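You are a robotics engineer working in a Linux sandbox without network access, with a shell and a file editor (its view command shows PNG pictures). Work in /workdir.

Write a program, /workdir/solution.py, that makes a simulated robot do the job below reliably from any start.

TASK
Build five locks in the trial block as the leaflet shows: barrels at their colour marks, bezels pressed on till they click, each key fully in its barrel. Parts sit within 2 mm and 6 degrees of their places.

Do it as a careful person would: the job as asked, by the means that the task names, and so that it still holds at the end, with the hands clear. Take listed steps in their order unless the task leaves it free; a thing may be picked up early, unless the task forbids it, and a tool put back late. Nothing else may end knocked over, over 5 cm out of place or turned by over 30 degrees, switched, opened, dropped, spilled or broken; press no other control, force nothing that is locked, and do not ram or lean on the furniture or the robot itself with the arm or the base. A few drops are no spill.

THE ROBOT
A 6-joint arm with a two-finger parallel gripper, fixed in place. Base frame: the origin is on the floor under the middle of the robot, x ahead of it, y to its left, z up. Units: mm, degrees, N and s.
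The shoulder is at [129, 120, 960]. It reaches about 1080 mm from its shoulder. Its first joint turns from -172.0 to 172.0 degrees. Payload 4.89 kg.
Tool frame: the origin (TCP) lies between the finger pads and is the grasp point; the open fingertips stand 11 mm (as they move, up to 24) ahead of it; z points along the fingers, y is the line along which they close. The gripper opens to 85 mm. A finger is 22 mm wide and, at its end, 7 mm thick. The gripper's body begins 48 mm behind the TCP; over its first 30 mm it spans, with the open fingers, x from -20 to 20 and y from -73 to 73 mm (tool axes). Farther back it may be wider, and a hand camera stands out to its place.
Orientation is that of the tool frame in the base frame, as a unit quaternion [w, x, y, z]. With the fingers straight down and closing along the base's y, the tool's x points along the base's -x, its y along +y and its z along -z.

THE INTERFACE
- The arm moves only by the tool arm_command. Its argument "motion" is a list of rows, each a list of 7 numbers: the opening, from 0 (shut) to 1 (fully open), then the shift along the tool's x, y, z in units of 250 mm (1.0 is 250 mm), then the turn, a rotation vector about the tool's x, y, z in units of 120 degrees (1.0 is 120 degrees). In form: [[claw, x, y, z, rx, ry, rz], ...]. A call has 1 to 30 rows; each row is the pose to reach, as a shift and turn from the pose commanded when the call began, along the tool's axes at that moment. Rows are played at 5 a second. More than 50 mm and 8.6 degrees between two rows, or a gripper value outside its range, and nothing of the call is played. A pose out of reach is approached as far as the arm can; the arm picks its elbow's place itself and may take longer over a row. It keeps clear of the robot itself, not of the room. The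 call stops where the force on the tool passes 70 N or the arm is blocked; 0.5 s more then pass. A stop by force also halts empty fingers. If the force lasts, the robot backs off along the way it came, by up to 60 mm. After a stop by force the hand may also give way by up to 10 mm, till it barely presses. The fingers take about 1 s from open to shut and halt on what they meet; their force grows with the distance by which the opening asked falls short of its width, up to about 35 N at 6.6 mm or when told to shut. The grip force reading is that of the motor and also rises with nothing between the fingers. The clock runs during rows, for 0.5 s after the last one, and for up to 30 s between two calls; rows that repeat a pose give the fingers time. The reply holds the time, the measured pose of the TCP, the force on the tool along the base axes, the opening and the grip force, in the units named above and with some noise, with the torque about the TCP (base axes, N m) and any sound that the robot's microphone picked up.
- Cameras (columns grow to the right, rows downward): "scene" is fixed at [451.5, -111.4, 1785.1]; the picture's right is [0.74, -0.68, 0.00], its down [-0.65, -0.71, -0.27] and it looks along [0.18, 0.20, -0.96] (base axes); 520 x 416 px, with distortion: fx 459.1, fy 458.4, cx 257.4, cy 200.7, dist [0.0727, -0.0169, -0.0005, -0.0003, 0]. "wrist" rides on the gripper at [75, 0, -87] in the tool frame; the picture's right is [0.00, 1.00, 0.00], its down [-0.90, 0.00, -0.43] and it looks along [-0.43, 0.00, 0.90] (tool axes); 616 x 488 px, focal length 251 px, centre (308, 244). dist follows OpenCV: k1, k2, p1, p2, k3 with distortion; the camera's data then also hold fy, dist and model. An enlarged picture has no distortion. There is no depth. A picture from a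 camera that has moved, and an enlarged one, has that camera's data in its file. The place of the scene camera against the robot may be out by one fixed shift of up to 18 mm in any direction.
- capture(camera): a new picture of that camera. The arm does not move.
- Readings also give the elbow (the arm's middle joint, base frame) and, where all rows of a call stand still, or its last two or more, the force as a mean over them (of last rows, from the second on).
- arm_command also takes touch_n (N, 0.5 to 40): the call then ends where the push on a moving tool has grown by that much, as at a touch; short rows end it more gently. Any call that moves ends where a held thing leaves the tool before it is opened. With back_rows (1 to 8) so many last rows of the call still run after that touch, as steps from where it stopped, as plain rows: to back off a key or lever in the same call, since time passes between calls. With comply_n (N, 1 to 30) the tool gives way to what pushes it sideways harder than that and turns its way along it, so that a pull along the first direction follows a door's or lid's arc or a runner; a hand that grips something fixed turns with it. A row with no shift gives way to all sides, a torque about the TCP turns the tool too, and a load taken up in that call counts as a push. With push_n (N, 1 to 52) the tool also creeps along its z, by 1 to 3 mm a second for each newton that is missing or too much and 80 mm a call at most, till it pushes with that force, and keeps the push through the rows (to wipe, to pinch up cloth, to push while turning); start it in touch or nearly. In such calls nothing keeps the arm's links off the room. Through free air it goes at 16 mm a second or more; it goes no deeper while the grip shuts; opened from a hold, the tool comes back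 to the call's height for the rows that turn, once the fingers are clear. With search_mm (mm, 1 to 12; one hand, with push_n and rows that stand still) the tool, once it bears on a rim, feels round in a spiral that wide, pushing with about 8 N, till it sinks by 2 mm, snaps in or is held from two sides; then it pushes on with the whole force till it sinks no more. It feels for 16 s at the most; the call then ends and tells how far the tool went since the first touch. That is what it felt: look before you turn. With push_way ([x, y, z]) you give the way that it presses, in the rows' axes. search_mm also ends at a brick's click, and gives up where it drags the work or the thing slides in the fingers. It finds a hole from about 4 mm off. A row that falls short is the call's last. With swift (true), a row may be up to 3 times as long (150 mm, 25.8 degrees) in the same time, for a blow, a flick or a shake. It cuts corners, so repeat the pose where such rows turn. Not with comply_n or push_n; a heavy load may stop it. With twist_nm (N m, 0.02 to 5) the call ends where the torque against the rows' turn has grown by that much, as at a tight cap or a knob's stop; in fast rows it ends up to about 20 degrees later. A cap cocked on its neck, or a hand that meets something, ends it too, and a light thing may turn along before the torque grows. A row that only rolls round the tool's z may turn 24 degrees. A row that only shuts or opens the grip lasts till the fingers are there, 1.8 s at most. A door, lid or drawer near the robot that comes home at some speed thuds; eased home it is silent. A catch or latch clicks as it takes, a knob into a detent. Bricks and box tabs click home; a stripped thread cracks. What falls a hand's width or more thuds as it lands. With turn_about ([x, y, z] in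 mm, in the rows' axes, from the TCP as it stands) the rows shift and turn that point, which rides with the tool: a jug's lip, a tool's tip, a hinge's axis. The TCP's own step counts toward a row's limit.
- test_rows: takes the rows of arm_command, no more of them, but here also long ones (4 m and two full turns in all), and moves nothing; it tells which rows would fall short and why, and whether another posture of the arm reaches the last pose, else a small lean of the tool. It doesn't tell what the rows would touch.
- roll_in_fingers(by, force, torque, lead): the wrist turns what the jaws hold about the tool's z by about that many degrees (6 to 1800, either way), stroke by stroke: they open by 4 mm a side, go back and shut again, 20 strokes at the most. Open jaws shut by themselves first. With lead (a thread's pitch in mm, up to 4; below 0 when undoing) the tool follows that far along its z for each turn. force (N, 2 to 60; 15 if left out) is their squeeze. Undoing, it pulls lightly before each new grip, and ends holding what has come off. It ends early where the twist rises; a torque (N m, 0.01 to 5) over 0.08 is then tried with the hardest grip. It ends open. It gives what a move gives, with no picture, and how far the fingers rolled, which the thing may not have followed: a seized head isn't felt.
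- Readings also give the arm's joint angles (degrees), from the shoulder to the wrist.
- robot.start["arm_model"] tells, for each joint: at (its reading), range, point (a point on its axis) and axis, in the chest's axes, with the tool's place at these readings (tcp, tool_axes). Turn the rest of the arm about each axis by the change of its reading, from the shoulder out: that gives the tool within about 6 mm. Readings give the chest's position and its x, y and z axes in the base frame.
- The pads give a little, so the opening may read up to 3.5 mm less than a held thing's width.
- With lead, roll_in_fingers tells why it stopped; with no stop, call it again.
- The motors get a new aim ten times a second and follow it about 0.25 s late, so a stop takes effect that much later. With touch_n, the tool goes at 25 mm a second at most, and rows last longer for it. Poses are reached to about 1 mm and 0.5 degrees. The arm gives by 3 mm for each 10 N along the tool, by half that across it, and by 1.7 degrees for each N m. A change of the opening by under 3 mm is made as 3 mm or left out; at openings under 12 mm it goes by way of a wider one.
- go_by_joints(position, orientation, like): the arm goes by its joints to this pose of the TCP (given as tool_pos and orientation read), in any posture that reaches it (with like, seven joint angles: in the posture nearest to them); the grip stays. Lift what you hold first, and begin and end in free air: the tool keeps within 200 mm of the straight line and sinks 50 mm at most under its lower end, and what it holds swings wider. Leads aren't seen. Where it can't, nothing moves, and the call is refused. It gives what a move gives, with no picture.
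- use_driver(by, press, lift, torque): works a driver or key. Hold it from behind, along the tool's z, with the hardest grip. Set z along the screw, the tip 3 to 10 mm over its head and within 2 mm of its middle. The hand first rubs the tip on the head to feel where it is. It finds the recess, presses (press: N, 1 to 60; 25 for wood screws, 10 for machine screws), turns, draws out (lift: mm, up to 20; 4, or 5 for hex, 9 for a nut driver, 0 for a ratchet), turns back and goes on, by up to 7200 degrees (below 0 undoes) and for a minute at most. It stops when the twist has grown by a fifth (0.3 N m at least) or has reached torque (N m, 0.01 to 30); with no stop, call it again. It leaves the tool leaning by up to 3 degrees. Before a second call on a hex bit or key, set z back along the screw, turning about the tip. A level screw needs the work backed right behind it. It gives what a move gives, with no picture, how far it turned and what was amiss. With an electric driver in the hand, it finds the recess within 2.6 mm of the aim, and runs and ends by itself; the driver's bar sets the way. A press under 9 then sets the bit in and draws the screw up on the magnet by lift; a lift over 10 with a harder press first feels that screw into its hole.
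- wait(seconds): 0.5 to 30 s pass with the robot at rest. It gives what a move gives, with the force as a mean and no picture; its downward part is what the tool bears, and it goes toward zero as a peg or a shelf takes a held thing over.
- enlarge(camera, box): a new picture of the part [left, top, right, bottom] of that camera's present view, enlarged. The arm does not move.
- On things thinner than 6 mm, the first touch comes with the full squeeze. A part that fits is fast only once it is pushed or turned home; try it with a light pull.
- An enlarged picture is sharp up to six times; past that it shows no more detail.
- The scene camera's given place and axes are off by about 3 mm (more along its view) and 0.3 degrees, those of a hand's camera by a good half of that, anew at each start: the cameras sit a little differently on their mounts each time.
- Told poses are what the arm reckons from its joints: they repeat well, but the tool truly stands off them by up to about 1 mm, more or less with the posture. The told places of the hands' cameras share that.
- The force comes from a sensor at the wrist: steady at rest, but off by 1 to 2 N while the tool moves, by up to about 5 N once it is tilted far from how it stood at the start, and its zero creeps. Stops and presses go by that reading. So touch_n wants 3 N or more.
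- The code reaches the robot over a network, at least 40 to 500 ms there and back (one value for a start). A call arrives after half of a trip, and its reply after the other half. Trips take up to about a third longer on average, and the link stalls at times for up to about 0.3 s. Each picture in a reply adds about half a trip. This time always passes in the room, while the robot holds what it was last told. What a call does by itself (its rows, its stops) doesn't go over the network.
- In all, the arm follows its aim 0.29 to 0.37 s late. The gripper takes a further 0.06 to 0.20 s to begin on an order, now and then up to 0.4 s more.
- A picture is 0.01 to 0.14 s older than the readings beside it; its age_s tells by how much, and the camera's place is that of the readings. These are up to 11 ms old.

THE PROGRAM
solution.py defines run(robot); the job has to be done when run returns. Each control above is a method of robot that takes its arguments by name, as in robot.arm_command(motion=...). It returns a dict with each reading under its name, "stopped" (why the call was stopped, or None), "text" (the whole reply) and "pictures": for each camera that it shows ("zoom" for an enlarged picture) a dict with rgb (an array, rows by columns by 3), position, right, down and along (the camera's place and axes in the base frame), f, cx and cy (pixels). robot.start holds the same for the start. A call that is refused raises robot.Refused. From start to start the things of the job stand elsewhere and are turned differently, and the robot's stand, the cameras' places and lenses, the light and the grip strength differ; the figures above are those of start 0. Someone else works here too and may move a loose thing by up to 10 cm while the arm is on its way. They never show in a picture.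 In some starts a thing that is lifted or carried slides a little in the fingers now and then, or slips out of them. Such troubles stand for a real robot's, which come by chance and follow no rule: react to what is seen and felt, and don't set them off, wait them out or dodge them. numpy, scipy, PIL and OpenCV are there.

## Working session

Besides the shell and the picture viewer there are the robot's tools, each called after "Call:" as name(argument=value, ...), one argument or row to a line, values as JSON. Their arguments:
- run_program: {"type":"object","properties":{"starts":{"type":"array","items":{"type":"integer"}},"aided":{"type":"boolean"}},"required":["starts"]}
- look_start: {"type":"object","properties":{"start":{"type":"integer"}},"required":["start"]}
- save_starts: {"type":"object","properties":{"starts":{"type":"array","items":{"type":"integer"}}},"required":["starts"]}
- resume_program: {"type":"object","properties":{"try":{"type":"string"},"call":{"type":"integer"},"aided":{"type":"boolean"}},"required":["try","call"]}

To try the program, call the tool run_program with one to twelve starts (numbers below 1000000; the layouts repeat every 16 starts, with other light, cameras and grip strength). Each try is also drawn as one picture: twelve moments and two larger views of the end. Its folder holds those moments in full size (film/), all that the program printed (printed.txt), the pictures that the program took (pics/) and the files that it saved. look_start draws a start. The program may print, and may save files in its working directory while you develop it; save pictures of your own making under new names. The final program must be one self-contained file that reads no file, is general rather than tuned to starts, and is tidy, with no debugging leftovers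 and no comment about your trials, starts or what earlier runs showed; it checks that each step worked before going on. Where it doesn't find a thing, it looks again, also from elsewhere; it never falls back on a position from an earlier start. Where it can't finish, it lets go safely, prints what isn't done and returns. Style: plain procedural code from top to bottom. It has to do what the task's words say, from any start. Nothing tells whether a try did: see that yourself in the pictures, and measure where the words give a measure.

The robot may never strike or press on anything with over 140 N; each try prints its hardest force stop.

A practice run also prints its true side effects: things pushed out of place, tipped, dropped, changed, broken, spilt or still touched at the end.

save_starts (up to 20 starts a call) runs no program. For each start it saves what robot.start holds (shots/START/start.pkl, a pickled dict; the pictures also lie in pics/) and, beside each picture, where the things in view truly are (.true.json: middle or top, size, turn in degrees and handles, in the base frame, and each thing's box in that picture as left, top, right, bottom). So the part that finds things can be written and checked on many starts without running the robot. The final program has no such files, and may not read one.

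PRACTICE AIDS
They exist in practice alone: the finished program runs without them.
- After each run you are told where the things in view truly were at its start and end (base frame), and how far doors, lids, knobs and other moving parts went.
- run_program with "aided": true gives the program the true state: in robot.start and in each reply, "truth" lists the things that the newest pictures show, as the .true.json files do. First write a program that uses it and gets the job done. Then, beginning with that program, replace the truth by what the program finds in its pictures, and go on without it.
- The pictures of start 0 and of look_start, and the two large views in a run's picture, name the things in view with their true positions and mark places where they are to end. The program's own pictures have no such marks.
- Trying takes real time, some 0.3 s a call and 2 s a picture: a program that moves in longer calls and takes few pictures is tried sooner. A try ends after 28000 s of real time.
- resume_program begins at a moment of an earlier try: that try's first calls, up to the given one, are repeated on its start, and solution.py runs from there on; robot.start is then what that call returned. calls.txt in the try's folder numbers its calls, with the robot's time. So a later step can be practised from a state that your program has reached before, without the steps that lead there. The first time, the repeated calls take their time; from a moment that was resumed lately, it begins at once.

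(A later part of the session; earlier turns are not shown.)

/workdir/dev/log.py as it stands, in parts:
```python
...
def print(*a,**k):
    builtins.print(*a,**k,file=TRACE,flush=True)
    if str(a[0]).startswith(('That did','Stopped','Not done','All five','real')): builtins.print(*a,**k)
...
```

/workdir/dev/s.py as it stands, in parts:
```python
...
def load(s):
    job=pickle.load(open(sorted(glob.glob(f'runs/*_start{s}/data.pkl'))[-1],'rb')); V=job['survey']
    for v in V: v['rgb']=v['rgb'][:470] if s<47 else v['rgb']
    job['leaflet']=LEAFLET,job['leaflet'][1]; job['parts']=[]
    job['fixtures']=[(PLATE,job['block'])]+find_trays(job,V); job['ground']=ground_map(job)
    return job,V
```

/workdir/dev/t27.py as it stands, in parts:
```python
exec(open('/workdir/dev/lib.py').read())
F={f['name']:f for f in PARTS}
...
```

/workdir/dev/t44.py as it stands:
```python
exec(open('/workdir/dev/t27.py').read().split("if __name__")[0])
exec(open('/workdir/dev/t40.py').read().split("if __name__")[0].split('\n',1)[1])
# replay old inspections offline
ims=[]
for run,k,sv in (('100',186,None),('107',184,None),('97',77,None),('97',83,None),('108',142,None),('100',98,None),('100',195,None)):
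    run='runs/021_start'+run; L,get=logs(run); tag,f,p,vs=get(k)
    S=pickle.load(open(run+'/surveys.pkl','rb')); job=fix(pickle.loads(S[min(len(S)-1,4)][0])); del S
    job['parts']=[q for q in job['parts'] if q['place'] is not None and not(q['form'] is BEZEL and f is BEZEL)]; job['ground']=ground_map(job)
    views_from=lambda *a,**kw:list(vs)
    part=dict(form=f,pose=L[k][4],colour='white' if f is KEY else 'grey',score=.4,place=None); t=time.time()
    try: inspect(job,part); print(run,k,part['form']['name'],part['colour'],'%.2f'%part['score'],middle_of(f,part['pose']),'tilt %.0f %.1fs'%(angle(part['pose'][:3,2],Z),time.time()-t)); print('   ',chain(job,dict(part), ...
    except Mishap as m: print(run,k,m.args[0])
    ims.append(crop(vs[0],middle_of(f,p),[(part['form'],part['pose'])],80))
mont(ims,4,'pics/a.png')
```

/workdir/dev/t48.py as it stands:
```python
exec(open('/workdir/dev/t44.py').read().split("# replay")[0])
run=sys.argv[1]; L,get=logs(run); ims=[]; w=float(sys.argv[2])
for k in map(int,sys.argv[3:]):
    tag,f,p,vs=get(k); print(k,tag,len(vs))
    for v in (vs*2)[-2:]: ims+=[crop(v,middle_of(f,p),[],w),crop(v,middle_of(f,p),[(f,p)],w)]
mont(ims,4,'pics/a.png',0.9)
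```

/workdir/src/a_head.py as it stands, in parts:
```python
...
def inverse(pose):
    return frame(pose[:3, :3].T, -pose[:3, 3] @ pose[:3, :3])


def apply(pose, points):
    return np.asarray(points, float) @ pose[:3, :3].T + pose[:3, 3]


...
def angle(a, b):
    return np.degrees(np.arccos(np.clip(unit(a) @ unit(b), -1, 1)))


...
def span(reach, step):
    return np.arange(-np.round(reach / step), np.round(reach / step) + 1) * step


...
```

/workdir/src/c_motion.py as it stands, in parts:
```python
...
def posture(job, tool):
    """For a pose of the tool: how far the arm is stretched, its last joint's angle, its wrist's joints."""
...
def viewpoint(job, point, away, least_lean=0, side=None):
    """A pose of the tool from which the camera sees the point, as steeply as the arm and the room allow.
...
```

```bash
cd /workdir && for s in 11 5 4; do echo "#### $s"; grep -v "peak\|NONE" runs/030_start$s/trace.txt | cut -c1-150 | sed -n '2,110p' | grep -v " pick bezel\|target"; done
```

```text
#### 11
  94 #1   INSPECTED bezel [ 673.  -122.9  749.1] d [0.5 0.3 0.2] turn [ 0.  -0.  -0.4] tilt 0.1 yaw -7.8 score 0.74 grey
      plan 2.3s cost 21.7 spare 12 w 28 pick tilt 40 yaw -8 put tilt 48 yaw -90 [ 5.1  0.  18.5]
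      shut 27.3
 113 #3   held bezel [874.5 263.9 780.5] d [-0.1 -0.9  0.3] turn [-0.3  0.3  0. ] tilt 88.2 yaw 88.2 score 0.35 open 27.3 
      down set_down [-0.5  0.1  1.6] [-2.2, 1.5, 2.3] TOUCH
 133 SURVEY 6 views 2s gone new bezg0.60[870. 252. 745.] lacking []
 139 #5   INSPECTED bezel [870.8 252.1 740.3] d [ 0.5 -0.4 -9.6] turn [179.5  -3.2  -0.6] tilt 179.5 yaw -3.5 score 0.75 grey
      plan 3.0s cost 21.2 spare 12 w 28 pick tilt 45 yaw -4 put tilt 37 yaw -90 [ 8.7  0.  27.7]
      shut 27.3
 156 #7   held bezel [874.3 274.5 778.6] d [-0.1 -0.  -0. ] turn [ 0.6 -1.   0. ] tilt 97.1 yaw -89.3 score 0.47 open 27.3 
      down build [-0.2 -0.1  5.1] [-1.7, 1.2, 2.6] TOUCH
VARIANT 30 False 98 touch at [-0.2 -0.1  0.1] open 27.3
  pressed [-0.6 -1.7 -5. ] [-13.3, -1.7, 21.8] [0.06, 0.13, 0.08]
  dragged 1.8 dz -5.3 F along -5.4 up 30.2 26.7 None
  dragged 2.2 dz -5.3 F along -12.1 up 30.0 26.7 None
  dragged 5.4 dz -5.2 F along -11.4 up 27.6 26.7 None
  dragged 8.7 dz -5.1 F along -11.0 up 28.8 26.7 None
  pic 8
 186 SURVEY 6 views 2s gone new bezg0.61[874. 276. 746.] lacking []
 192 #10  INSPECTED bezel [875.8 276.9 739.3] d [  1.5   0.9 -11.5] turn [179.8   0.6   0.7] tilt 179.4 yaw -1.5 score 0.72 grey
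no way
 210 #12  INSPECTED bezel [875.6 276.6 739.9] d [-0.2 -0.3  0.6] turn [ 0.2 -0.3  1.1] tilt 179.7 yaw -2.6 score 0.74 grey
no way
 226 #14  INSPECTED bezel [875.7 276.7 739.7] d [ 0.   0.1 -0.2] turn [  0.3   0.1 172.9] tilt 179.5 yaw 4.6 score 0.74 grey
      plan 2.1s cost 17.5 spare 12 w 28 pick tilt 45 yaw 5 put tilt 31 yaw -90 [10.2  0.  26.5]
      shut 27.5
 243 #16  held bezel [874.2 273.8 779.1] d [-0.1 -0.3  0.2] turn [ 0.2  0.6 -0. ] tilt 103.5 yaw -89.5 score 0.44 open 27.5 
      down build [0.1 0.1 4.6] [-1.1, 1.5, 2.0] TOUCH
VARIANT 30 True 104 touch at [ 0.1  0.1 -0.4] open 27.5
light 26.5 0.1
  pressed [ 0.1 -0.3 -4.1] [-8.8, 1.0, 30.3] [-0.24, 0.23, -0.09]
  dragged 0.5 dz -4.1 F along -8.9 up 30.8 24.3 None
  dragged 0.7 dz -4.2 F along -14.9 up 30.7 24.3 None
  dragged 1.6 dz -3.9 F along -19.7 up 30.9 23.2 None
 258   STOP stopped in row 4: the held thing left the tool; the commanded pose is now the measured one [] [875.5, 248.2, 765.9] 25.7 [-1.4, -0.8, 4.8]
  dragged 2.8 dz -4.1 F along -0.3 up 3.9 25.9 None
  pic 17
 278 SURVEY 6 views 2s gone new bezg0.59[875. 281. 744.] lacking []
 286 #19  INSPECTED bezel [875.5 281.5 739.5] d [ 0.3  0.2 -9.5] turn [179.4   7.2   0.3] tilt 179.3 yaw -0.1 score 0.71 grey
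      plan 2.4s cost 21.5 spare 12 w 28 pick tilt 46 yaw -0 put tilt 37 yaw -90 [10.2  0.  27.7]
      shut 27.3
 303 #21  held bezel [874.3 273.8 779.3] d [-0.1 -0.4  0.2] turn [ 0.2 -0.4  0. ] tilt 97.8 yaw -88.7 score 0.40 open 27.3 
      down build [0.3 0.2 4.8] [-1.5, 1.8, 2.0] TOUCH
VARIANT 20 True 98 touch at [ 0.3  0.2 -0.2] open 27.3
light 25.9 0.0
  pressed [ 0.9  0.1 -3.7] [-8.2, 2.6, 20.5] [-0.16, 0.05, -0.14]
  dragged 0.1 dz -3.7 F along -8.7 up 20.8 26.5 None
  dragged 0.6 dz -3.9 F along -14.6 up 21.1 25.9 None
  dragged 3.9 dz -3.8 F along -13.0 up 18.8 25.9 None
  dragged 6.5 dz -3.8 F along -13.8 up 19.3 25.9 None
  pic 22
 335 SURVEY 6 views 2s gone new bezg0.55[875. 288. 745.] lacking []
 341 #24  INSPECTED bezel [874.7 287.5 740.1] d [-0.2 -0.1 -9.6] turn [179.7  -0.4  -0.3] tilt 179.7 yaw -6.0 score 0.72 grey
      plan 2.3s cost 21.2 spare 12 w 28 pick tilt 45 yaw -6 put tilt 37 yaw -90 [ 8.7  0.  27.7]
      shut 26.7
 358 #26  held bezel [875.  274.  778.7] d [ 0.  -0.2  0. ] turn [-0.  -0.9 -0. ] tilt 97.4 yaw -89.1 score 0.53 open 26.7 
      down build [-0.  -0.1  4.5] [-1.6, 1.5, 2.7] TOUCH
VARIANT 12 True 98 touch at [-0.  -0.1 -0.5] open 26.7
light 26.7 17.7
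  pressed [ 0.8 -0.9 -2.6] [-3.1, 0.1, 11.1] [-0.13, -0.09, -0.14]
  dragged 2.7 dz -3.4 F along -2.9 up 10.2 26.7 None
  dragged 6.0 dz -4.7 F along -3.2 up 9.7 26.7 None
  dragged 8.3 dz -4.8 F along -6.5 up 12.3 26.7 None
  dragged 10.8 dz -4.9 F along -6.4 up 12.2 26.7 None
  pic 27
 391 SURVEY 6 views 2s gone new bezg0.54[876. 277. 745.] lacking []
 397 #29  INSPECTED bezel [877.  276.7 739.8] d [ 1.3 -0.2 -9.9] turn [179.7   6.3   0.5] tilt 179.8 yaw -1.6 score 0.73 grey
      plan 2.0s cost 21.1 spare 12 w 28 pick tilt 45 yaw -2 put tilt 37 yaw -90 [ 8.7  0.  27.7]
      shut 27.3
 414 #31  held bezel [874.5 273.7 778.9] d [-0.1 -0.2  0.1] turn [ 0.2 -0.9  0. ] tilt 97.3 yaw -88.1 score 0.47 open 27.3 
      down build [ 0.1 -0.2  4.9] [-1.7, 1.4, 2.1] TOUCH
VARIANT 30 False 98 touch at [ 0.1 -0.2 -0.1] open 27.3
  pressed [-0.1 -1.6 -5. ] [-11.5, -0.3, 24.7] [0.01, 0.04, -0.01]
  dragged 1.9 dz -5.4 F along -6.5 up 30.4 26.7 None
  dragged 2.1 dz -5.5 F along -12.6 up 28.3 26.7 None
  dragged 5.0 dz -5.5 F along -14.9 up 27.9 26.7 None
  dragged 8.8 dz -5.2 F along -12.2 up 29.5 26.7 None
  pic 32
 446 SURVEY 6 views 1s gone new bezg0.60[876. 275. 744.] lacking []
 451 #34  INSPECTED bezel [875.6 275.5 739.2] d [ -0.1   0.1 -10.2] turn [179.8   1.4   0.5] tilt 179.2 yaw -3.2 score 0.74 grey
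no way
 462 #36  INSPECTED bezel [875.2 275.6 739.8] d [-0.4  0.1  0.6] turn [ -0.8  -0.1 178.3] tilt 179.6 yaw -1.4 score 0.74 grey
no way
 475 #38  INSPECTED bezel [876.  275.4 738.6] d [ 0.8 -0.2 -1.2] turn [-0.  -1.   0.6] tilt 178.8 yaw -2.0 score 0.72 grey
      plan 2.8s cost 20.0 spare 12 w 28 pick tilt 41 yaw -2 put tilt 36 yaw -90 [ 9.7  0.  28.2]
      shut 26.7
 493 #40  held bezel [874.2 273.4 778.4] d [-0.  -1.   0.3] turn [-0.1  2.3  0. ] tilt 101.7 yaw -89.9 score 0.52 open 26.7 SLID
 495 #41  held bezel [874.5 274.3 777.8] d [ 0.  0. -0.] turn [-0.1 -0.3  0. ] tilt 104.6 yaw -89.5 score 0.53 open 26.7 
      down build [-0.4  0.4  4.3] [-1.8, 1.5, 2.7] TOUCH
VARIANT 30 True 104 touch at [-0.4  0.4 -0.7] open 26.7
light 26.7 18.3
  pressed [ 0.1 -1.3 -3.9] [-9.6, 0.8, 29.8] [-0.17, 0.12, -0.13]
  dragged 1.4 dz -3.9 F along -5.7 up 30.0 26.7 None
  dragged 1.6 dz -3.9 F along -13.6 up 30.6 26.7 None
  dragged 4.2 dz -4.2 F along -14.2 up 29.1 26.7 None
#### 5
 104 #1   INSPECTED bezel [ 676.7 -327.8  757.7] d [-0.1  0.1  0. ] turn [-0.  -0.1  0.1] tilt 0.0 yaw 13.2 score 0.75 grey
      plan 1.3s cost 19.0 spare 12 w 28 pick tilt 45 yaw 13 put tilt 43 yaw 90 [ 4.8  0.  17.6]
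      shut 27.0
 122 #3   held bezel [ 665.8 -435.   780.5] d [-0.2  0.1  0. ] turn [ 0.  0. -0.] tilt 87.8 yaw 85.7 score 0.42 open 27.0 
      down set_down [ 0.5 -0.   1.1] [-0.3, 1.0, -0.4] TOUCH
 146 SURVEY 6 views 3s gone new bezg0.68[ 665. -426.  745.] lacking []
 152 #5   INSPECTED bezel [ 664.5 -424.9  739.6] d [ -0.2   1.  -10.1] turn [179.1   1.9  -0.5] tilt 179.0 yaw -1.3 score 0.74 grey
      plan 1.8s cost 16.9 spare 12 w 28 pick tilt 44 yaw 29 put tilt 31 yaw -90 [10.7 -0.  26.3]
      shut 27.4
 171 #7   held bezel [ 665.3 -435.2  779. ] d [-0.  -0.4  0.3] turn [ 0.   0.1 -0. ] tilt 104.3 yaw 23.3 score 0.44 open 27.4 
      down build [ 0.4 -0.3  5.7] [0.2, -1.2, -0.1] TOUCH
VARIANT 30 True 104 touch at [ 0.4 -0.3  0.7] open 27.4
light 25.8 0.0
  pressed [ 0.2  0.7 -4.3] [-4.5, 6.9, 30.9] [0.41, 0.28, 0.06]
  dragged 0.5 dz -4.2 F along -12.6 up 31.5 23.6 None
  dragged 0.7 dz -4.2 F along -17.0 up 29.8 23.6 None
That did not work: a bezel slipped out of the fingers
block [865.2 -59.8 739.8] 0.0
real 231 s
#### 4
 115 #1   INSPECTED bezel [ 696.3 -165.3  750.9] d [-0.9  0.5 -0. ] turn [-0.   0.   3.5] tilt 0.0 yaw 17.8 score 0.66 grey
no way
 128 #3   INSPECTED bezel [ 696.1 -165.5  750.7] d [-0.2 -0.2 -0.2] turn [-0.  -0.   1.5] tilt 0.1 yaw 19.3 score 0.61 grey
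no way
 141 #5   INSPECTED bezel [ 697.  -165.7  750.3] d [ 0.9 -0.2 -0.3] turn [-0.  -0.  -0.2] tilt 0.1 yaw 19.1 score 0.73 grey
no way
 156 #7   INSPECTED bezel [ 697.2 -165.5  750. ] d [ 0.2  0.1 -0.4] turn [-0.  -0.   2.6] tilt 0.2 yaw 21.7 score 0.74 grey
no way
 171 #9   INSPECTED bezel [ 697.2 -165.6  749.8] d [ 0.  -0.1 -0.2] turn [-0.  -0.1 -2.2] tilt 0.2 yaw 19.5 score 0.71 grey
no way
 186 #11  INSPECTED bezel [ 697.  -165.7  749.8] d [-0.3 -0.1  0. ] turn [ 0.  -0.1  2.2] tilt 0.3 yaw 21.7 score 0.66 grey
no way
 203 #13  INSPECTED bezel [ 697.2 -165.5  749.6] d [ 0.2  0.2 -0.2] turn [-0.1  0.  -0.9] tilt 0.3 yaw 20.8 score 0.70 grey
no way
 217 #15  INSPECTED bezel [ 697.2 -165.8  749.8] d [ 0.1 -0.3  0.2] turn [-0.  -0.1  1. ] tilt 0.4 yaw 21.8 score 0.74 grey
no way
 230 #17  INSPECTED bezel [ 697.2 -165.8  749.6] d [-0.   0.  -0.2] turn [-0.  -0.1 -0.1] tilt 0.5 yaw 21.7 score 0.76 grey
no way
 245 #19  INSPECTED bezel [ 697.3 -165.5  749.6] d [0.1 0.3 0. ] turn [-0.  -0.  -0.7] tilt 0.5 yaw 21.0 score 0.69 grey
no way
 258 #21  INSPECTED bezel [ 697.5 -165.8  749.3] d [ 0.1 -0.3 -0.4] turn [-0.  -0.  -1.7] tilt 0.5 yaw 19.2 score 0.73 grey
no way
 272 #23  INSPECTED bezel [ 697.4 -165.9  749.5] d [-0.1 -0.1  0.2] turn [-0.  -0.1  1.6] tilt 0.6 yaw 20.8 score 0.77 grey
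no way
Not done: housing 1, housing 2, housing 3, housing 4, housing 5, barrel 1, barrel 2, barrel 3, barrel 4, barrel 5, bezel 1, bezel 2, bezel 3, bezel 4,
block [ 815.4 -160.4  740.3] -0.0
real 382 s
```

```bash
cd /workdir && python3 dev/t48.py runs/030_start11 60 7 8 22 27 32 2>&1 | tail -5; tail -5 runs/030_start5/trace.txt; tail -4 runs/030_start5/calls.txt
```

```text
7 held 1
8 flip 1
22 flip 1
27 flip 1
32 flip 1
  dragged 0.5 dz -4.2 F along -12.6 up 31.5 23.6 None
  dragged 0.7 dz -4.2 F along -17.0 up 29.8 23.6 None
That did not work: a bezel slipped out of the fingers
block [865.2 -59.8 739.8] 0.0
real 231 s
101 182.6 s arm_command
102 184.4 s arm_command
103 186.3 s arm_command
104 190.5 s arm_command
```

View /workdir/pics/a.png

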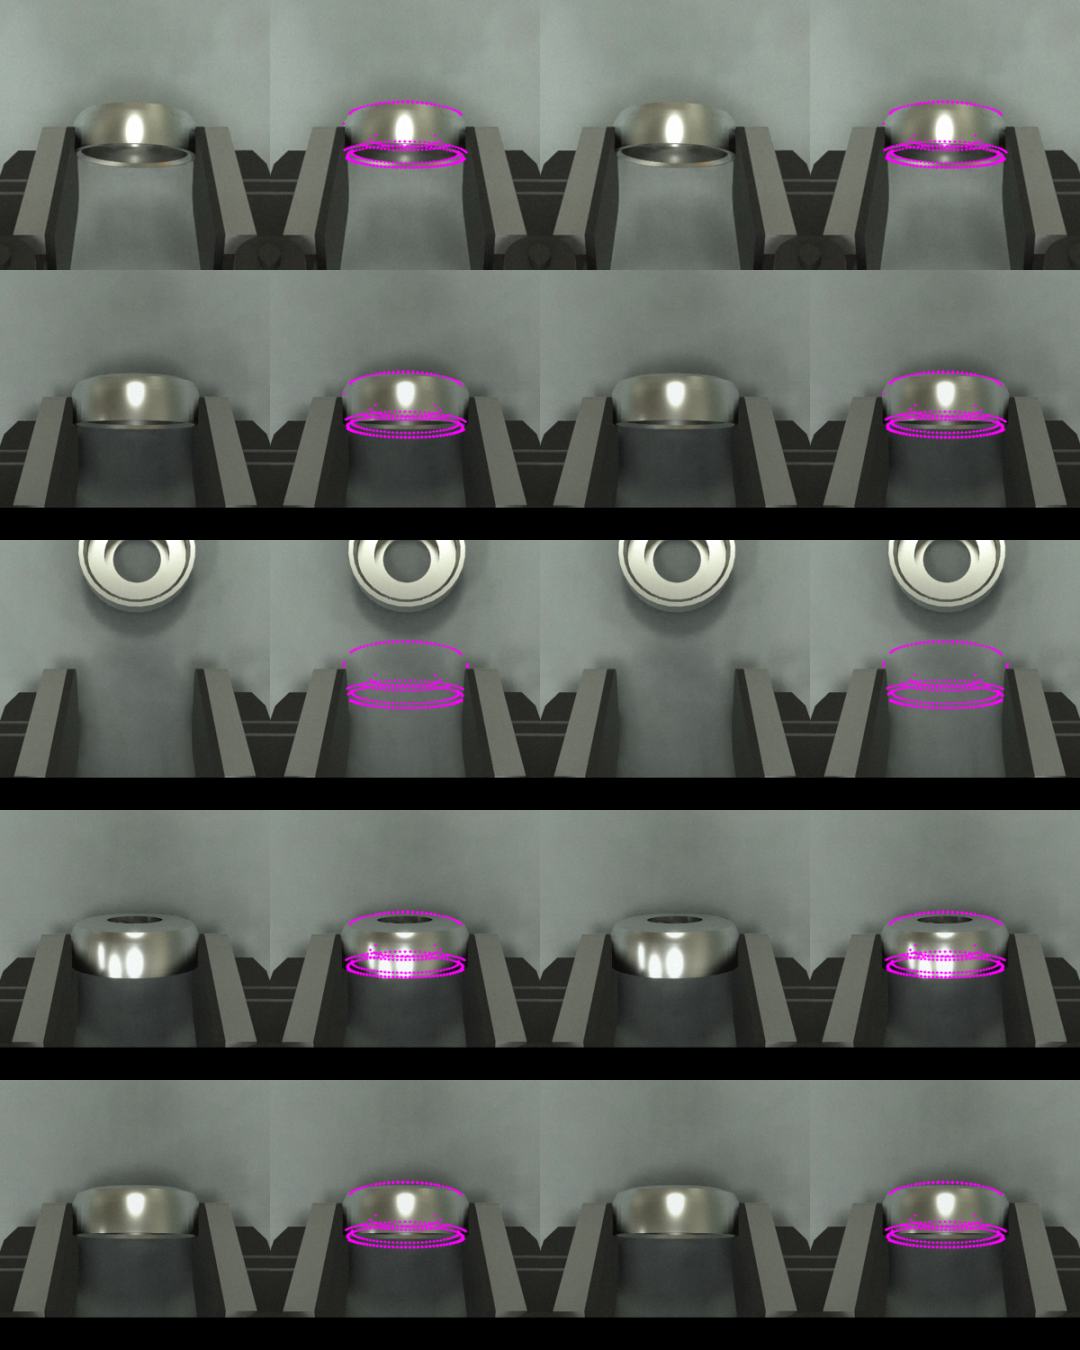

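```bash
cd /workdir && cat dev/lib.py | head -40; cat > dev/t60.py <<'EOF'
exec(open('/workdir/dev/lib.py').read())
import pickle
S=pickle.load(open('runs/030_start5/surveys.pkl','rb'))
job=pickle.loads(S[-1][0]); 
spot=np.array([665.,-435,740]); x,y,_=apply(inverse(job['block']),spot)
job['grip']=85.
for px in np.clip(x,-140,40)+np.array([-70,70]):
  for py in y+span(100,100):
    t=viewpoint(job,apply(job['block'],(px,py,0)),275); print(px,py,t is not None and (t[:3,3],angle(t[:3,2],-Z),posture(job,t)[:2]))
EOF
python3 dev/t60.py
```

```text
import pickle,time,glob,json,sys,os
exec(''.join(open(f).read() for f in sorted(glob.glob('/workdir/src/*.py'))))
np.set_printoptions(precision=2,suppress=True,linewidth=170)
def mont(ims,cols,path,sc=1):
    ims=[cv2.resize(i,None,fx=sc,fy=sc,interpolation=cv2.INTER_AREA) for i in ims]
    while len(ims)%cols: ims.append(np.zeros_like(ims[0]))
    cv2.imwrite(path,np.vstack([np.hstack(ims[i:i+cols]) for i in range(0,len(ims),cols)]))
def overlay(v,items,gain=1):
    im=np.clip(v['rgb'][...,::-1].astype(float)*gain,0,255).astype(np.uint8).copy()
    for k,(form,pose) in enumerate(items):
        P,_=seen_edges(v,form,pose,[o for j,o in enumerate(items) if j!=k])
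        for q in project(v,apply(pose,P)):
            if abs(q).max()<2000: cv2.circle(im,(int(round(q[0]*8)),int(round(q[1]*8))),7,(255,0,255),-1,cv2.LINE_AA,3)
    return im
def loadpic(f):
    p=json.load(open(f[:-4]+'.json')); p['rgb']=cv2.imread(f)[...,::-1].copy(); return p
def v0(p):
    m=np.load('/workdir/dev/m0.npy'); v=view_of(p); v['at']=v['at']+m[:3]@v['axes']; v['axes']=Rotation.from_rotvec(m[3:]/100).as_matrix()@v['axes']; return v
def rectify(v,c,yaw,w,h,s=20,tick=1):
    ex=turn(yaw*Z)[:3,0]; ey=np.cross(ex,Z)
    A,B=np.meshgrid((np.arange(int(w*s))+.5)/s-w/2,(np.arange(int(h*s))+.5)/s-h/2)
    im=sample(v['rgb'][...,::-1].copy(),project(v,np.array(c,float)+A[...,None]*ex+B[...,None]*ey)).copy()
    for k in range(0,w+1,tick): cv2.line(im,(int(k*s),0),(int(k*s),12 if k%(5*tick)==0 else 6),(0,0,255),1)
    for k in range(0,h+1,tick): cv2.line(im,(0,int(k*s)),(12 if k%(5*tick)==0 else 6,int(k*s)),(0,0,255),1)
    return im
-210.0 -475.1707189160842 (array([ 708.26, -535.  ,  927.39]), np.float64(0.0), (np.float64(0.9294616120058401), np.float64(-48.63672580539364)))
-210.0 -375.1707189160842 (array([ 708.26, -435.  ,  927.39]), np.float64(0.0), (np.float64(0.8583346898744334), np.float64(-43.671868549578505)))
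-210.0 -275.1707189160842 (array([ 708.25, -335.  ,  927.39]), np.float64(0.0), (np.float64(0.7980508837320278), np.float64(-37.830868207460426)))
-70.0 -475.1707189160842 (array([ 821.4 , -515.44,  931.98]), np.float64(9.999999999999975), (np.float64(0.9702449881475951), np.float64(-42.6211543188884)))
-70.0 -375.1707189160842 (array([ 831.7 , -434.99,  931.3 ]), np.float64(4.999999999999919), (np.float64(0.9607393494338651), np.float64(-38.80483390043012)))
-70.0 -275.1707189160842 (array([ 848.25, -334.99,  927.39]), np.float64(0.0), (np.float64(0.9484875402125948), np.float64(-31.957958993298476)))
```

```bash
cd /workdir && ls && cat mk.sh && wc -l src/*.py && cp -r src src_v5 && cat src/g_handle.py
```

```text
dev
mk.sh
pics
runs
shots
solution.py
src
src_v1
src_v2
src_v3
src_v4
start0
#!/bin/sh
cd /workdir; cat src/*.py dev/log.py "$@" > solution.py; python3 -m pyflakes solution.py 2>/dev/null | grep -v "redefinition\|imported but" ; python3 -c "import ast;ast.parse(open('solution.py').read())"
   96 src/a_head.py
  225 src/b_shapes.py
  169 src/c_fit.py
  201 src/c_motion.py
   56 src/d_marks.py
  292 src/e_search.py
  131 src/f_setup.py
  428 src/g_handle.py
  227 src/h_job.py
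 1825 total


# ---------------------------------------------------------------- planning a grasp

PAD_OFFSETS = (0, -5, 5, -7, 7, -8.5, 8.5)      # how far from the pads' middle a part may be gripped
LAY_SHORT = 4.5                                 # how far over the table a lying part may be let go


def seat(job, form, place):
    """The pose of a part that is home."""
    return job["sockets"][place] @ shift(form["seat"] * Z) @ turn(90 * Z)


def is_upright(pose):
    return pose[2, 2] > 0.995


def awkwardness(tools):
    """Grows with the tool's lean and with its turn away from the robot."""
    lean = np.degrees(np.arccos(np.clip(-tools[..., 2, 2], -1, 1))) / 20
    return lean + lean ** 2 + (np.degrees(np.arctan2(tools[..., 0, 1], tools[..., 1, 1])) / 90) ** 2


def near_things(job, point, but=()):
    return [thing for thing in things(job, but) if distance(*thing, point) < 65]


def fingers_fit(job, tool, width, spare, obstacles, slack=0.0):
    """Whether the fingers are clear of the obstacles, both shut on a part and open by `spare` more."""
    points = np.vstack([hand_points(width), hand_points(width + spare)])
    return gap(job, apply(tool, points[points[:, 2] >= -35]), obstacles, 1) > 0.9 - 0.4 * slack


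def body_fits(job, tool, obstacles, slack=0.0):
    """Whether the gripper's body and the arm can come down to this pose."""
    points = hand_points(40)
    return (arm_fits(job, tool, obstacles, slack) and arm_fits(job, shift(70 * Z) @ tool, [], slack)
            and gap(job, apply(tool, points[points[:, 2] < -35]), obstacles, 8) > 6 - 2 * slack)


def release_heights(job, tool, width, most, obstacles, slack=0.0):
    """How far short of its goal a part may be let go for the fingers to stay clear, the least first."""
    return (short for short in (0, 1.5, 3, 4.5, 6, 9, 12, 15, 18)
            if short <= most and fingers_fit(job, shift(short * Z) @ tool, width, 7, obstacles, slack))


def closing_turns(part, how):
    """Turns of the part's frame that bring its y onto a line along which to close, with their costs."""
    form, pose = part["form"], part["pose"]
    if how["lengthwise"]:
        return [(3, turn(90 * X)), (3, turn(-90 * X))]
    if form is KEY or abs(pose[2, 2]) > 0.995:
        corners = [(4, turn((spin + 22.5) * Z)) for spin in form["flats"] if form is HOUSING]
        return [(0, turn(spin * Z)) for spin in form["flats"]] + corners
    return [(0, turn((heading(pose[2, :3]) + spin + back) * Z)) for spin in span(24, 12) for back in (0, 180)]


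def grasps(job, part, grips):
    """The ways to come at a part from above, the handiest first, as (cost, grip, the hand at its hold)."""
    options = []
    for rank, how in enumerate(grips):
        for (cost, closing), tilt in itertools.product(closing_turns(part, how), how["tilts"]):
            hand = shift(-how["hold"] * Z) @ closing @ turn((180 + tilt) * Y)
            tool = part["pose"] @ hand
            if tool[2, 2] < -0.55 and abs(tool[2, 1]) < 0.45:
                misses = sum(np.linalg.norm(miss[:3, 3] - tool[:3, 3]) < 30 and angle(miss[:3, 1], tool[:3, 1]) < 20
                             and angle(miss[:3, 2], tool[:3, 2]) < 12 for miss in job["missed"])
                options.append((cost + awkwardness(tool) + 10 * abs(tool[2, 1]) + 3 * rank + 4 * misses, how, hand))
    return sorted(options, key=lambda option: option[0])


def grippable(job, part):
    """Whether there is room to grip a part at all."""
    everything, here = things(job, [part]), near_things(job, part["pose"][:3, 3], [part])
    for _, how, hand in grasps(job, part, part["form"]["grips"]):
        for sink, side in itertools.product(how["sinks"], PAD_OFFSETS):
            tool = part["pose"] @ hand @ shift((side, 0, sink - fingertip(how["width"])))
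            if fingers_fit(job, tool, how["width"], 5, here) and body_fits(job, tool, everything):
                return True
    return False


def plan(job, part, goals, grips, early=0.0):
    """The best way to take a part to one of the goals, or None. It may be let go `early` mm short."""
    everything, goals, best = things(job, [part]), np.array(goals), dict(cost=np.inf)
    here, there = (near_things(job, pose[:3, 3], [part]) for pose in (part["pose"], goals[0]))
    for cost, how, hand in grasps(job, part, grips):
        width, ends = how["width"], goals @ hand
        costs = cost + 1.3 * awkwardness(ends) + 10 * np.abs(ends[:, 2, 1])
        costs[(ends[:, 2, 2] > -0.3) | (np.abs(ends[:, 2, 1]) > 0.1)] = np.inf
        reach = hand @ shift(-fingertip(width) * Z)
        if costs.min() >= best["cost"] or not body_fits(job, part["pose"] @ reach, everything):
            continue
        k = next((k for k in np.argsort(costs) if costs[k] < best["cost"]
                  and body_fits(job, shift(early / 2 * Z) @ goals[k] @ reach, everything)), None)
        for sink, side in itertools.product(how["sinks"], () if k is None else PAD_OFFSETS):
            shallowness = 1 - min(sink, 11 - abs(side)) / how["sinks"][0]
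            total, grasp = costs[k] + 4 * shallowness + abs(side) / 8, reach @ shift((side, 0, sink))
            tool = part["pose"] @ grasp
            if total > best["cost"] or not fingers_fit(job, tool, width, 5, here):
                continue
            short = next(release_heights(job, goals[k] @ grasp, width, early, there), np.inf)
            spare = next(spare for spare in (15, 11, 8, 5) if fingers_fit(job, tool, width, spare, here))
            total += (15 - spare) / 3 + short / 6
            if (total < best["cost"] and body_fits(job, tool, everything, slack=0.5)
                    and body_fits(job, shift(max(short, early / 2) * Z) @ goals[k] @ grasp, everything, slack=0.5)):
                best = dict(cost=total, grasp=grasp, width=width, spare=max(spare - 3, 5), goal=goals[k], goals=goals)
    return best if "grasp" in best else None


def free_spots(job):
    """Places on the table with the most room round them."""
    spots = apply(job["block"], lattice(np.arange(-200, 60, 20), span(400, 20), [0]))
    clear = np.min([distance(form, pose, spots + 4 * Z) for form, pose in things(job)], axis=0)
    merit = np.minimum(clear, 80) - 0.1 * np.abs(np.linalg.norm((spots - job["base"])[:, :2], axis=1) - 680)
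    for _ in range(3):
        best = spots[merit.argmax()]
        merit[np.linalg.norm(spots - best, axis=1) < 100] = -np.inf
        yield best


def laid(form, spot, tilt, yaw=0):
    """The poses in which a part may be set on a spot of the table, its top tilted from upright toward a yaw."""
    spins = (0, 180, 30, 150, 210, 330) if form is KEY else range(0, 360, 6)
    poses = [turn(yaw * Z) @ turn(tilt * Y) @ turn((90 + spin) * Z) @ shift(form["length"] / 2 * Z) for spin in spins]
    return [shift(spot - apply(pose, form["hull"])[:, 2].min() * Z) @ pose for pose in poses]


def seats(job, form, place):
    """The poses to which a part may be lowered in its place."""
    return [shift(form["proud"] * Z) @ seat(job, form, place) @ turn(spin * Z)
            for spin in range(0, 360, 6 if form is BEZEL else 180)]


def way_home(job, part, place):
    """The best way to take a part straight to its place, or None."""
    form = part["form"]
    if form is HOUSING and part["pose"][2, 2] < 0.8:
        return None     # held aslant by its thin flange, it would jam in the socket
    return plan(job, part, seats(job, form, place), form["grips"][:1], form["guided"] - 1.6)


def way_upright(job, part, spots):
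    """The best way to stand a part on one of these spots, or None."""
    form = part["form"]
    ways = (plan(job, part, laid(form, spot, 0), form["grips"][:2]) for spot in spots if form is not KEY)
    return next(filter(None, ways), None)


def way_lying(job, part, spots, place):
    """A way to lay a part on one of these spots, if possible so that it can be taken on from there."""
    form, any_way = part["form"], None
    for yaw, spot in itertools.product((90, -90, 45, -45, 135, -135, 180), spots):
        goals = laid(form, spot, 88, yaw)
        there = dict(part, pose=goals[0])
        onward = way_home(job, there, place) or way_upright(job, there, spots)
        way = (onward or not any_way) and plan(job, part, goals, form["grips"], LAY_SHORT)
        if way and onward:
            return way
        any_way = any_way or way or None
    return any_way


def ways_clear(job, point):
    """Shifts that would bring what lies at a point onto open ground, the best first, with their costs."""
    obstacles, room = things(job), point + 2 * Z + lattice(span(21, 3), span(21, 3), [0])
    ways = []
    for length, yaw in itertools.product((18, 28, 38), range(0, 360, 30)):
        way = length * (job["block"] @ turn(yaw * Z))[:3, 0]
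        crowding = np.any([distance(*thing, room + way) < 0 for thing in obstacles], axis=0).sum()
        too_far = np.linalg.norm((point + way - job["base"])[:2]) - 930
        near_brink = -220 - apply(inverse(job["block"]), point + way)[0]
        ways.append((crowding / 2 + length / 8 + way[0] / 16 + max(too_far, near_brink, 0) / 4, way))
    return sorted(ways, key=lambda way: way[0])


def plan_drag(job, point, behind):
    """The first and last pose of the shut fingers for a drag that begins `behind` mm short of a point, or None."""
    obstacles, near, options = things(job), near_things(job, point), []
    stances = lattice((0, 4, 8), span(9, 3), (0, 2, 4, 7, 11), (0, 15, 30), (-90, -45, 0, 45))
    for (cost, way), (on, aside, up, lean, yaw) in itertools.product(ways_clear(job, point)[:8], stances):
        tip = point + (on - behind) * unit(way) + aside * np.cross(Z, unit(way)) + up * Z
        options.append((cost + (on + abs(aside)) / 3 + up / 2 + lean / 10 + abs(yaw) / 90, tip, lean, yaw, way))
    for _, tip, lean, yaw, way in sorted(options, key=lambda option: option[0]):
        first = frame(job["block"][:3, :3], tip) @ turn(-lean * Y) @ hand_down(fingertip(0) * Z, yaw)
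        path = [shift(share * (way + behind * unit(way))) @ first for share in np.linspace(0, 1, 9)]
        if (all(fingers_fit(job, tool, 0, 0, near) for tool in path)
                and all(body_fits(job, tool, obstacles) for tool in path)):
            return path[0], path[-1]
    return None


# ---------------------------------------------------------------- taking and putting

def descend(job, target, force=4):
    """Goes down slowly to the target; tells whether a touch ended it early."""
    return bool(move(job, target, 2.5, touch_n=force)["stopped"])


def push(job, force, rows=5, **options):
    """Presses straight down with this force."""
    play(job, [job["aim"]] * rows, push_n=force, push_way=[float(v) for v in -job["aim"][2, :3]], **options)


def close_on(job, tool, width):
    """Goes down round a part and shuts the fingers on it."""
    spare, above = job["grip"] - width, job["aim"]
    if move(job, shift(16 * Z) @ tool, touch_n=6)["stopped"] or descend(job, tool):
        if job["tool"][2, 3] > tool[2, 3] + 3:
            job["missed"].append(tool)
            move(job, above)
            raise Mishap("the fingers met something on their way down", tool[:3, 3])
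        move(job, shift(1.1 * Z) @ job["tool"])
    opening = set_grip(job, 0)
    if not -4.5 < opening - width < 3.5:
        job["missed"].append(tool)
        set_grip(job, max(opening, width) + spare)
        move(job, above)
        raise Mishap("the fingers did not close on the part", tool[:3, 3])


def pick(job, part, way, views):
    """Grips a part, after a last look at it."""
    form, middle = part["form"], middle_of(part["form"], part["pose"])
    job["grip"] = way["width"] + way["spare"]
    travel(job, shift(45 * Z) @ part["pose"] @ way["grasp"])
    view = look(job, middle, 75)
    seen = refined(job, views + [view], form, part["pose"], (1, 1, 0.15, 0.3, 0.3, 5), [part])
    shown = match([view], form, seen["pose"], lattice(*[span(1, 0.25)] * 3), others=things(job, [part])[1:])
    if shown.max() < 0.22:
        forget(job, part)
        raise Mishap(f"a {form['name']} is no longer where it was", middle)
    hold = apply(way["grasp"], (0, 0, fingertip(way["width"])))
    tool = shift(apply(seen["pose"], hold) - apply(part["pose"], hold)) @ part["pose"] @ way["grasp"]
    close_on(job, tool, way["width"])
    landed = apply(inverse(job["tool"]), tool[:3, 3]) * (1, 0, 1)
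    job["held"] = dict(part, pose=shift(landed) @ inverse(way["grasp"]), width=way["width"],
                       stood=is_upright(part["pose"]))
    forget(job, part)


def likeliest_hold(view, form, pose, pads):
    """The pose of a held part that matches best, if it may have slid between the pads and swung about them."""
    slides, guesses = lattice(span(10, 0.5), [0], span(10, 0.5)), []
    for tilt in span(30, 3):
        swung = pads @ turn(tilt * Y) @ inverse(pads) @ pose
        scores = match([view], form, swung, slides @ pads[:3, :3].T, grain=0.4, most=250)
        scores -= 0.01 * np.linalg.norm(slides, axis=1) + 0.003 * abs(tilt)
        guesses.append((scores.max(), shift(pads[:3, :3] @ slides[scores.argmax()]) @ swung))
    return max(guesses, key=lambda guess: guess[0])[1]


def measure_hold(job, view):
    """Finds how the held part sits in the fingers; tells whether it has moved there."""
    held, pads = job["held"], view["tool"] @ shift((fingertip(job["held"]["width"]) - 4) * Z)
    form, expected = held["form"], view["tool"] @ held["pose"]

    def fitted(pose, *leeway):
        both = np.kron(np.eye(2), pads[:3, :3])
        own_axis = np.r_[0, 0, 0, pose[:3, 2]] * (form is not KEY) * 10
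        stiffness = both @ np.diag(1 / np.square(leeway)) @ both.T + np.outer(own_axis, own_axis)
        pose = fit([view], form, pose, (1.2, 0.9, 0.7, 0.5, 0.35, 0.25), stiffness)
        return match([view], form, pose)[0], pose

    guess = likeliest_hold(view, form, expected, pads)
    top_shows = angle(guess[:3, 2], view["at"] - guess[:3, 3]) < 68
    if form in (HOUSING, BARREL) and top_shows and not held["stood"]:
        spins = heading(pads[:3, 1] @ guess[:3, :3]) - 90 - form["flats"]
        rolled = best_spin([view], form, guess, [spin for spin in wrapped(spins) if abs(spin) < 95])
        guess = likeliest_hold(view, form, expected @ inverse(guess) @ rolled, pads)
    score, pose = fitted(expected, 0.3, 0.4, 0.6, 0.7, 1.2, 1.5)
    moved_score, moved_pose = fitted(guess, 1.5, 0.4, 1.5, 1, 4, 2)
    moved = moved_score > max(score + 0.08, 0.3)
    if moved or score > 0.2:
        held["pose"] = inverse(view["tool"]) @ (moved_pose if moved else pose)
    return moved


def handiest(job, goals, early):
    """The goal to which the hand best brings what it holds, and how far short of it it must let go."""
    held, obstacles = job["held"], things(job)
    tools = np.array(goals) @ inverse(held["pose"])
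    for k in np.argsort(awkwardness(tools) + 10 * np.abs(tools[:, 2, 1])):
        if tools[k][2, 2] < -0.25 and abs(tools[k][2, 1]) < 0.3:
            near = near_things(job, goals[k][:3, 3])
            for short in release_heights(job, tools[k], held["width"], early, near, slack=1):
                if body_fits(job, shift(short * Z) @ tools[k], obstacles, slack=1):
                    return goals[k], short
    raise Mishap(f"a {held['form']['name']} sits too askew in the fingers")


def aim(job, goals, early, under=None):
    """Brings the held part over one of the goals and looks at it.

    Gives the goal, corrected by what is under it, and how far short of it the part must be let go.
    """
    held, form = job["held"], job["held"]["form"]
    for _ in range(4):
        goal, short = handiest(job, goals, early)
        hover = shift((form["travel"] + 20) * Z) @ goal
        travel(job, hover @ inverse(held["pose"]))
        view = look(job, middle_of(form, hover) - 8 * Z, 95)
        if not measure_hold(job, view):
            break
    else:
        raise Mishap(f"a {form['name']} does not stay put in the fingers")
    if under is not None:
        others = [(form, view["tool"] @ held["pose"]), *(t for t in things(job)[1:] if t[1] is not under[1])]
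        seen = fit([view], *under, (1.2, 0.8, 0.5, 0.35, 0.25), (0.3, 0.3, 0.1, 0.01, 0.01, 3), others)
        if match([view], under[0], seen, others=others)[0] > 0.3:
            goal = shift((seen[:3, 3] - under[1][:3, 3]) * (1, 1, 0)) @ goal
    return goal, short


PECKS = ([(0, 0), (-1, 0), (1, 0)], [(0, 0), (0, 1), (0, -1), (-2, 0), (2, 0)],
         [(0, 0), (-1, 1), (1, -1), (1, 1), (-1, -1), (-3, 0), (3, 0)])


def insert(job, place, under):
    """Lowers the held part into its place; where it meets the rim, it lifts and tries a little aside."""
    form = job["held"]["form"]
    clear, low_enough = shift((form["travel"] + 4.5) * Z), form["guided"]
    for pecks in PECKS:
        goal, short = aim(job, seats(job, form, place), form["guided"] - 1.6, under)
        tool = goal @ inverse(job["held"]["pose"])
        for aside in pecks:
            there = shift(np.array(aside) @ [np.cross(Z, tool[:3, 1]), tool[:3, 1]]) @ tool
            move(job, clear @ there, touch_n=6)
            descend(job, shift((short or -0.8) * Z) @ there)
            height = job["tool"][2, 3] - tool[2, 3]
            if form is BEZEL:   # it sinks so little that only the rim's own height tells
                low_enough = max(low_enough, min(height, 5) - 1.7)
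            elif (short + 1.5 < height or form is KEY) and height < form["travel"] - 1.8:
                push(job, 15 if form is KEY else 7, rows=10)
                push(job, 1, rows=3)
            if job["tool"][2, 3] - tool[2, 3] < low_enough:
                return
            move(job, clear @ there)
    raise Mishap(f"a {form['name']} does not go in")


def let_go(job):
    width, job["held"] = job["held"]["width"], None
    set_grip(job, width + 7)
    move(job, shift(40 * Z) @ job["aim"], 20)


def set_down(job, goals):
    """Puts the held part down gently at one of the goals."""
    held, form = job["held"], job["held"]["form"]
    goal, _ = aim(job, goals, LAY_SHORT)
    tool = goal @ inverse(held["pose"])
    move(job, shift((form["travel"] + 6) * Z) @ tool, touch_n=6)
    descend(job, shift(-5 * Z) @ tool)
    let_go(job)
    job["parts"].append(dict(form=form, pose=goal, colour=held["colour"], score=0.4, place=None))


def empty_hand(job):
    """Stands the held part on a free spot, or else lays it there, or else puts it down just as it is held."""
    form, spots = job["held"]["form"], list(free_spots(job))
    for tilt in (88,) if form is KEY else (0, 88):
        try:
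            yaws = range(0, 360, 30) if tilt else [0]
            return set_down(job, [goal for spot in spots for yaw in yaws for goal in laid(form, spot, tilt, yaw)])
        except Mishap:
            if job["held"] is None:
                raise
    held = job["held"]
    travel(job, raised(job, hand_down(spots[0]), 20))
    descend(job, shift(-25 * Z) @ job["aim"])
    point = (job["tool"] @ held["pose"])[:3, 3]
    let_go(job)
    raise Mishap(f"a {form['name']} had to be put down askew", point)


def press(job, part, place):
    """Presses a part home with the shut fingers, till it clicks."""
    top = part["pose"][:3, 3]
    outward = unit((top - job["base"]) * (1, 1, 0))
    tools = [shift(top) @ turn(lean * np.cross(outward, Z)) @ hand_down(fingertip(0) * Z) for lean in range(0, 30, 3)]
    tool = next((tool for tool in tools if arm_fits(job, tool, things(job))), tools[0])
    job["grip"] = 0.0
    travel(job, shift(22 * Z) @ tool)
    set_grip(job, 0)
    descend(job, shift(-2 * Z) @ tool)
    for force in (28, 42):
        if force == 28 or place not in job["clicked"]:
            push(job, force, rows=7)
    push(job, 1, rows=3)
    move(job, shift(30 * Z) @ tool, 15)
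    job["grip"] = 50.0


def drag_clear(job, point, sweep):
    """Moves what lies at a point toward open ground with the shut fingertips.

    They sweep it along from behind, or are set lightly on it and draw it; every third time it is the other way.
    """
    job["drags"] += 1
    starts = (24, 0) if sweep != (job["drags"] % 3 == 0) else (0, 24)
    first, last = next(filter(None, (plan_drag(job, point, behind) for behind in starts)), (None, None))
    if first is None:
        raise Mishap("a part lies where the fingers cannot get to")
    job["grip"] = 0.0
    travel(job, shift(62 * Z) @ first)
    set_grip(job, 0)
    if descend(job, first):
        move(job, shift(-1.5 * Z) @ job["tool"])
    move(job, shift((last - first)[:3, 3]) @ job["aim"], 4, touch_n=10)
    move(job, shift(50 * Z) @ job["aim"], 20)
    look_around(job, point)


def straighten(job, part):
    """Turns a housing or barrel in its place, without lifting it, till it lies along the block."""
    form, how = part["form"], part["form"]["grips"][0]
    error = wrapped(heading(part["pose"][:3, 0]) - heading(job["block"][:3, 1]), 180)
    back = shift(part["pose"][:3, 3]) @ turn(-error * Z) @ shift(-part["pose"][:3, 3])
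    depth = shift((how["hold"] + how["sinks"][0] - fingertip(how["width"])) * -Z)
    tools = [part["pose"] @ turn(spin * Z) @ depth @ turn(180 * Y) for spin in form["flats"]]
    tool = min(tools, key=lambda tool: awkwardness(tool) + awkwardness(back @ tool))
    job["grip"] = how["width"] + 4.5
    travel(job, shift(25 * Z) @ tool)
    close_on(job, tool, how["width"])
    play(job, straight(job["aim"], back @ job["aim"]) + [back @ job["aim"]])
    set_grip(job, how["width"] + 6)
    move(job, shift(30 * Z) @ job["aim"], 20)
```

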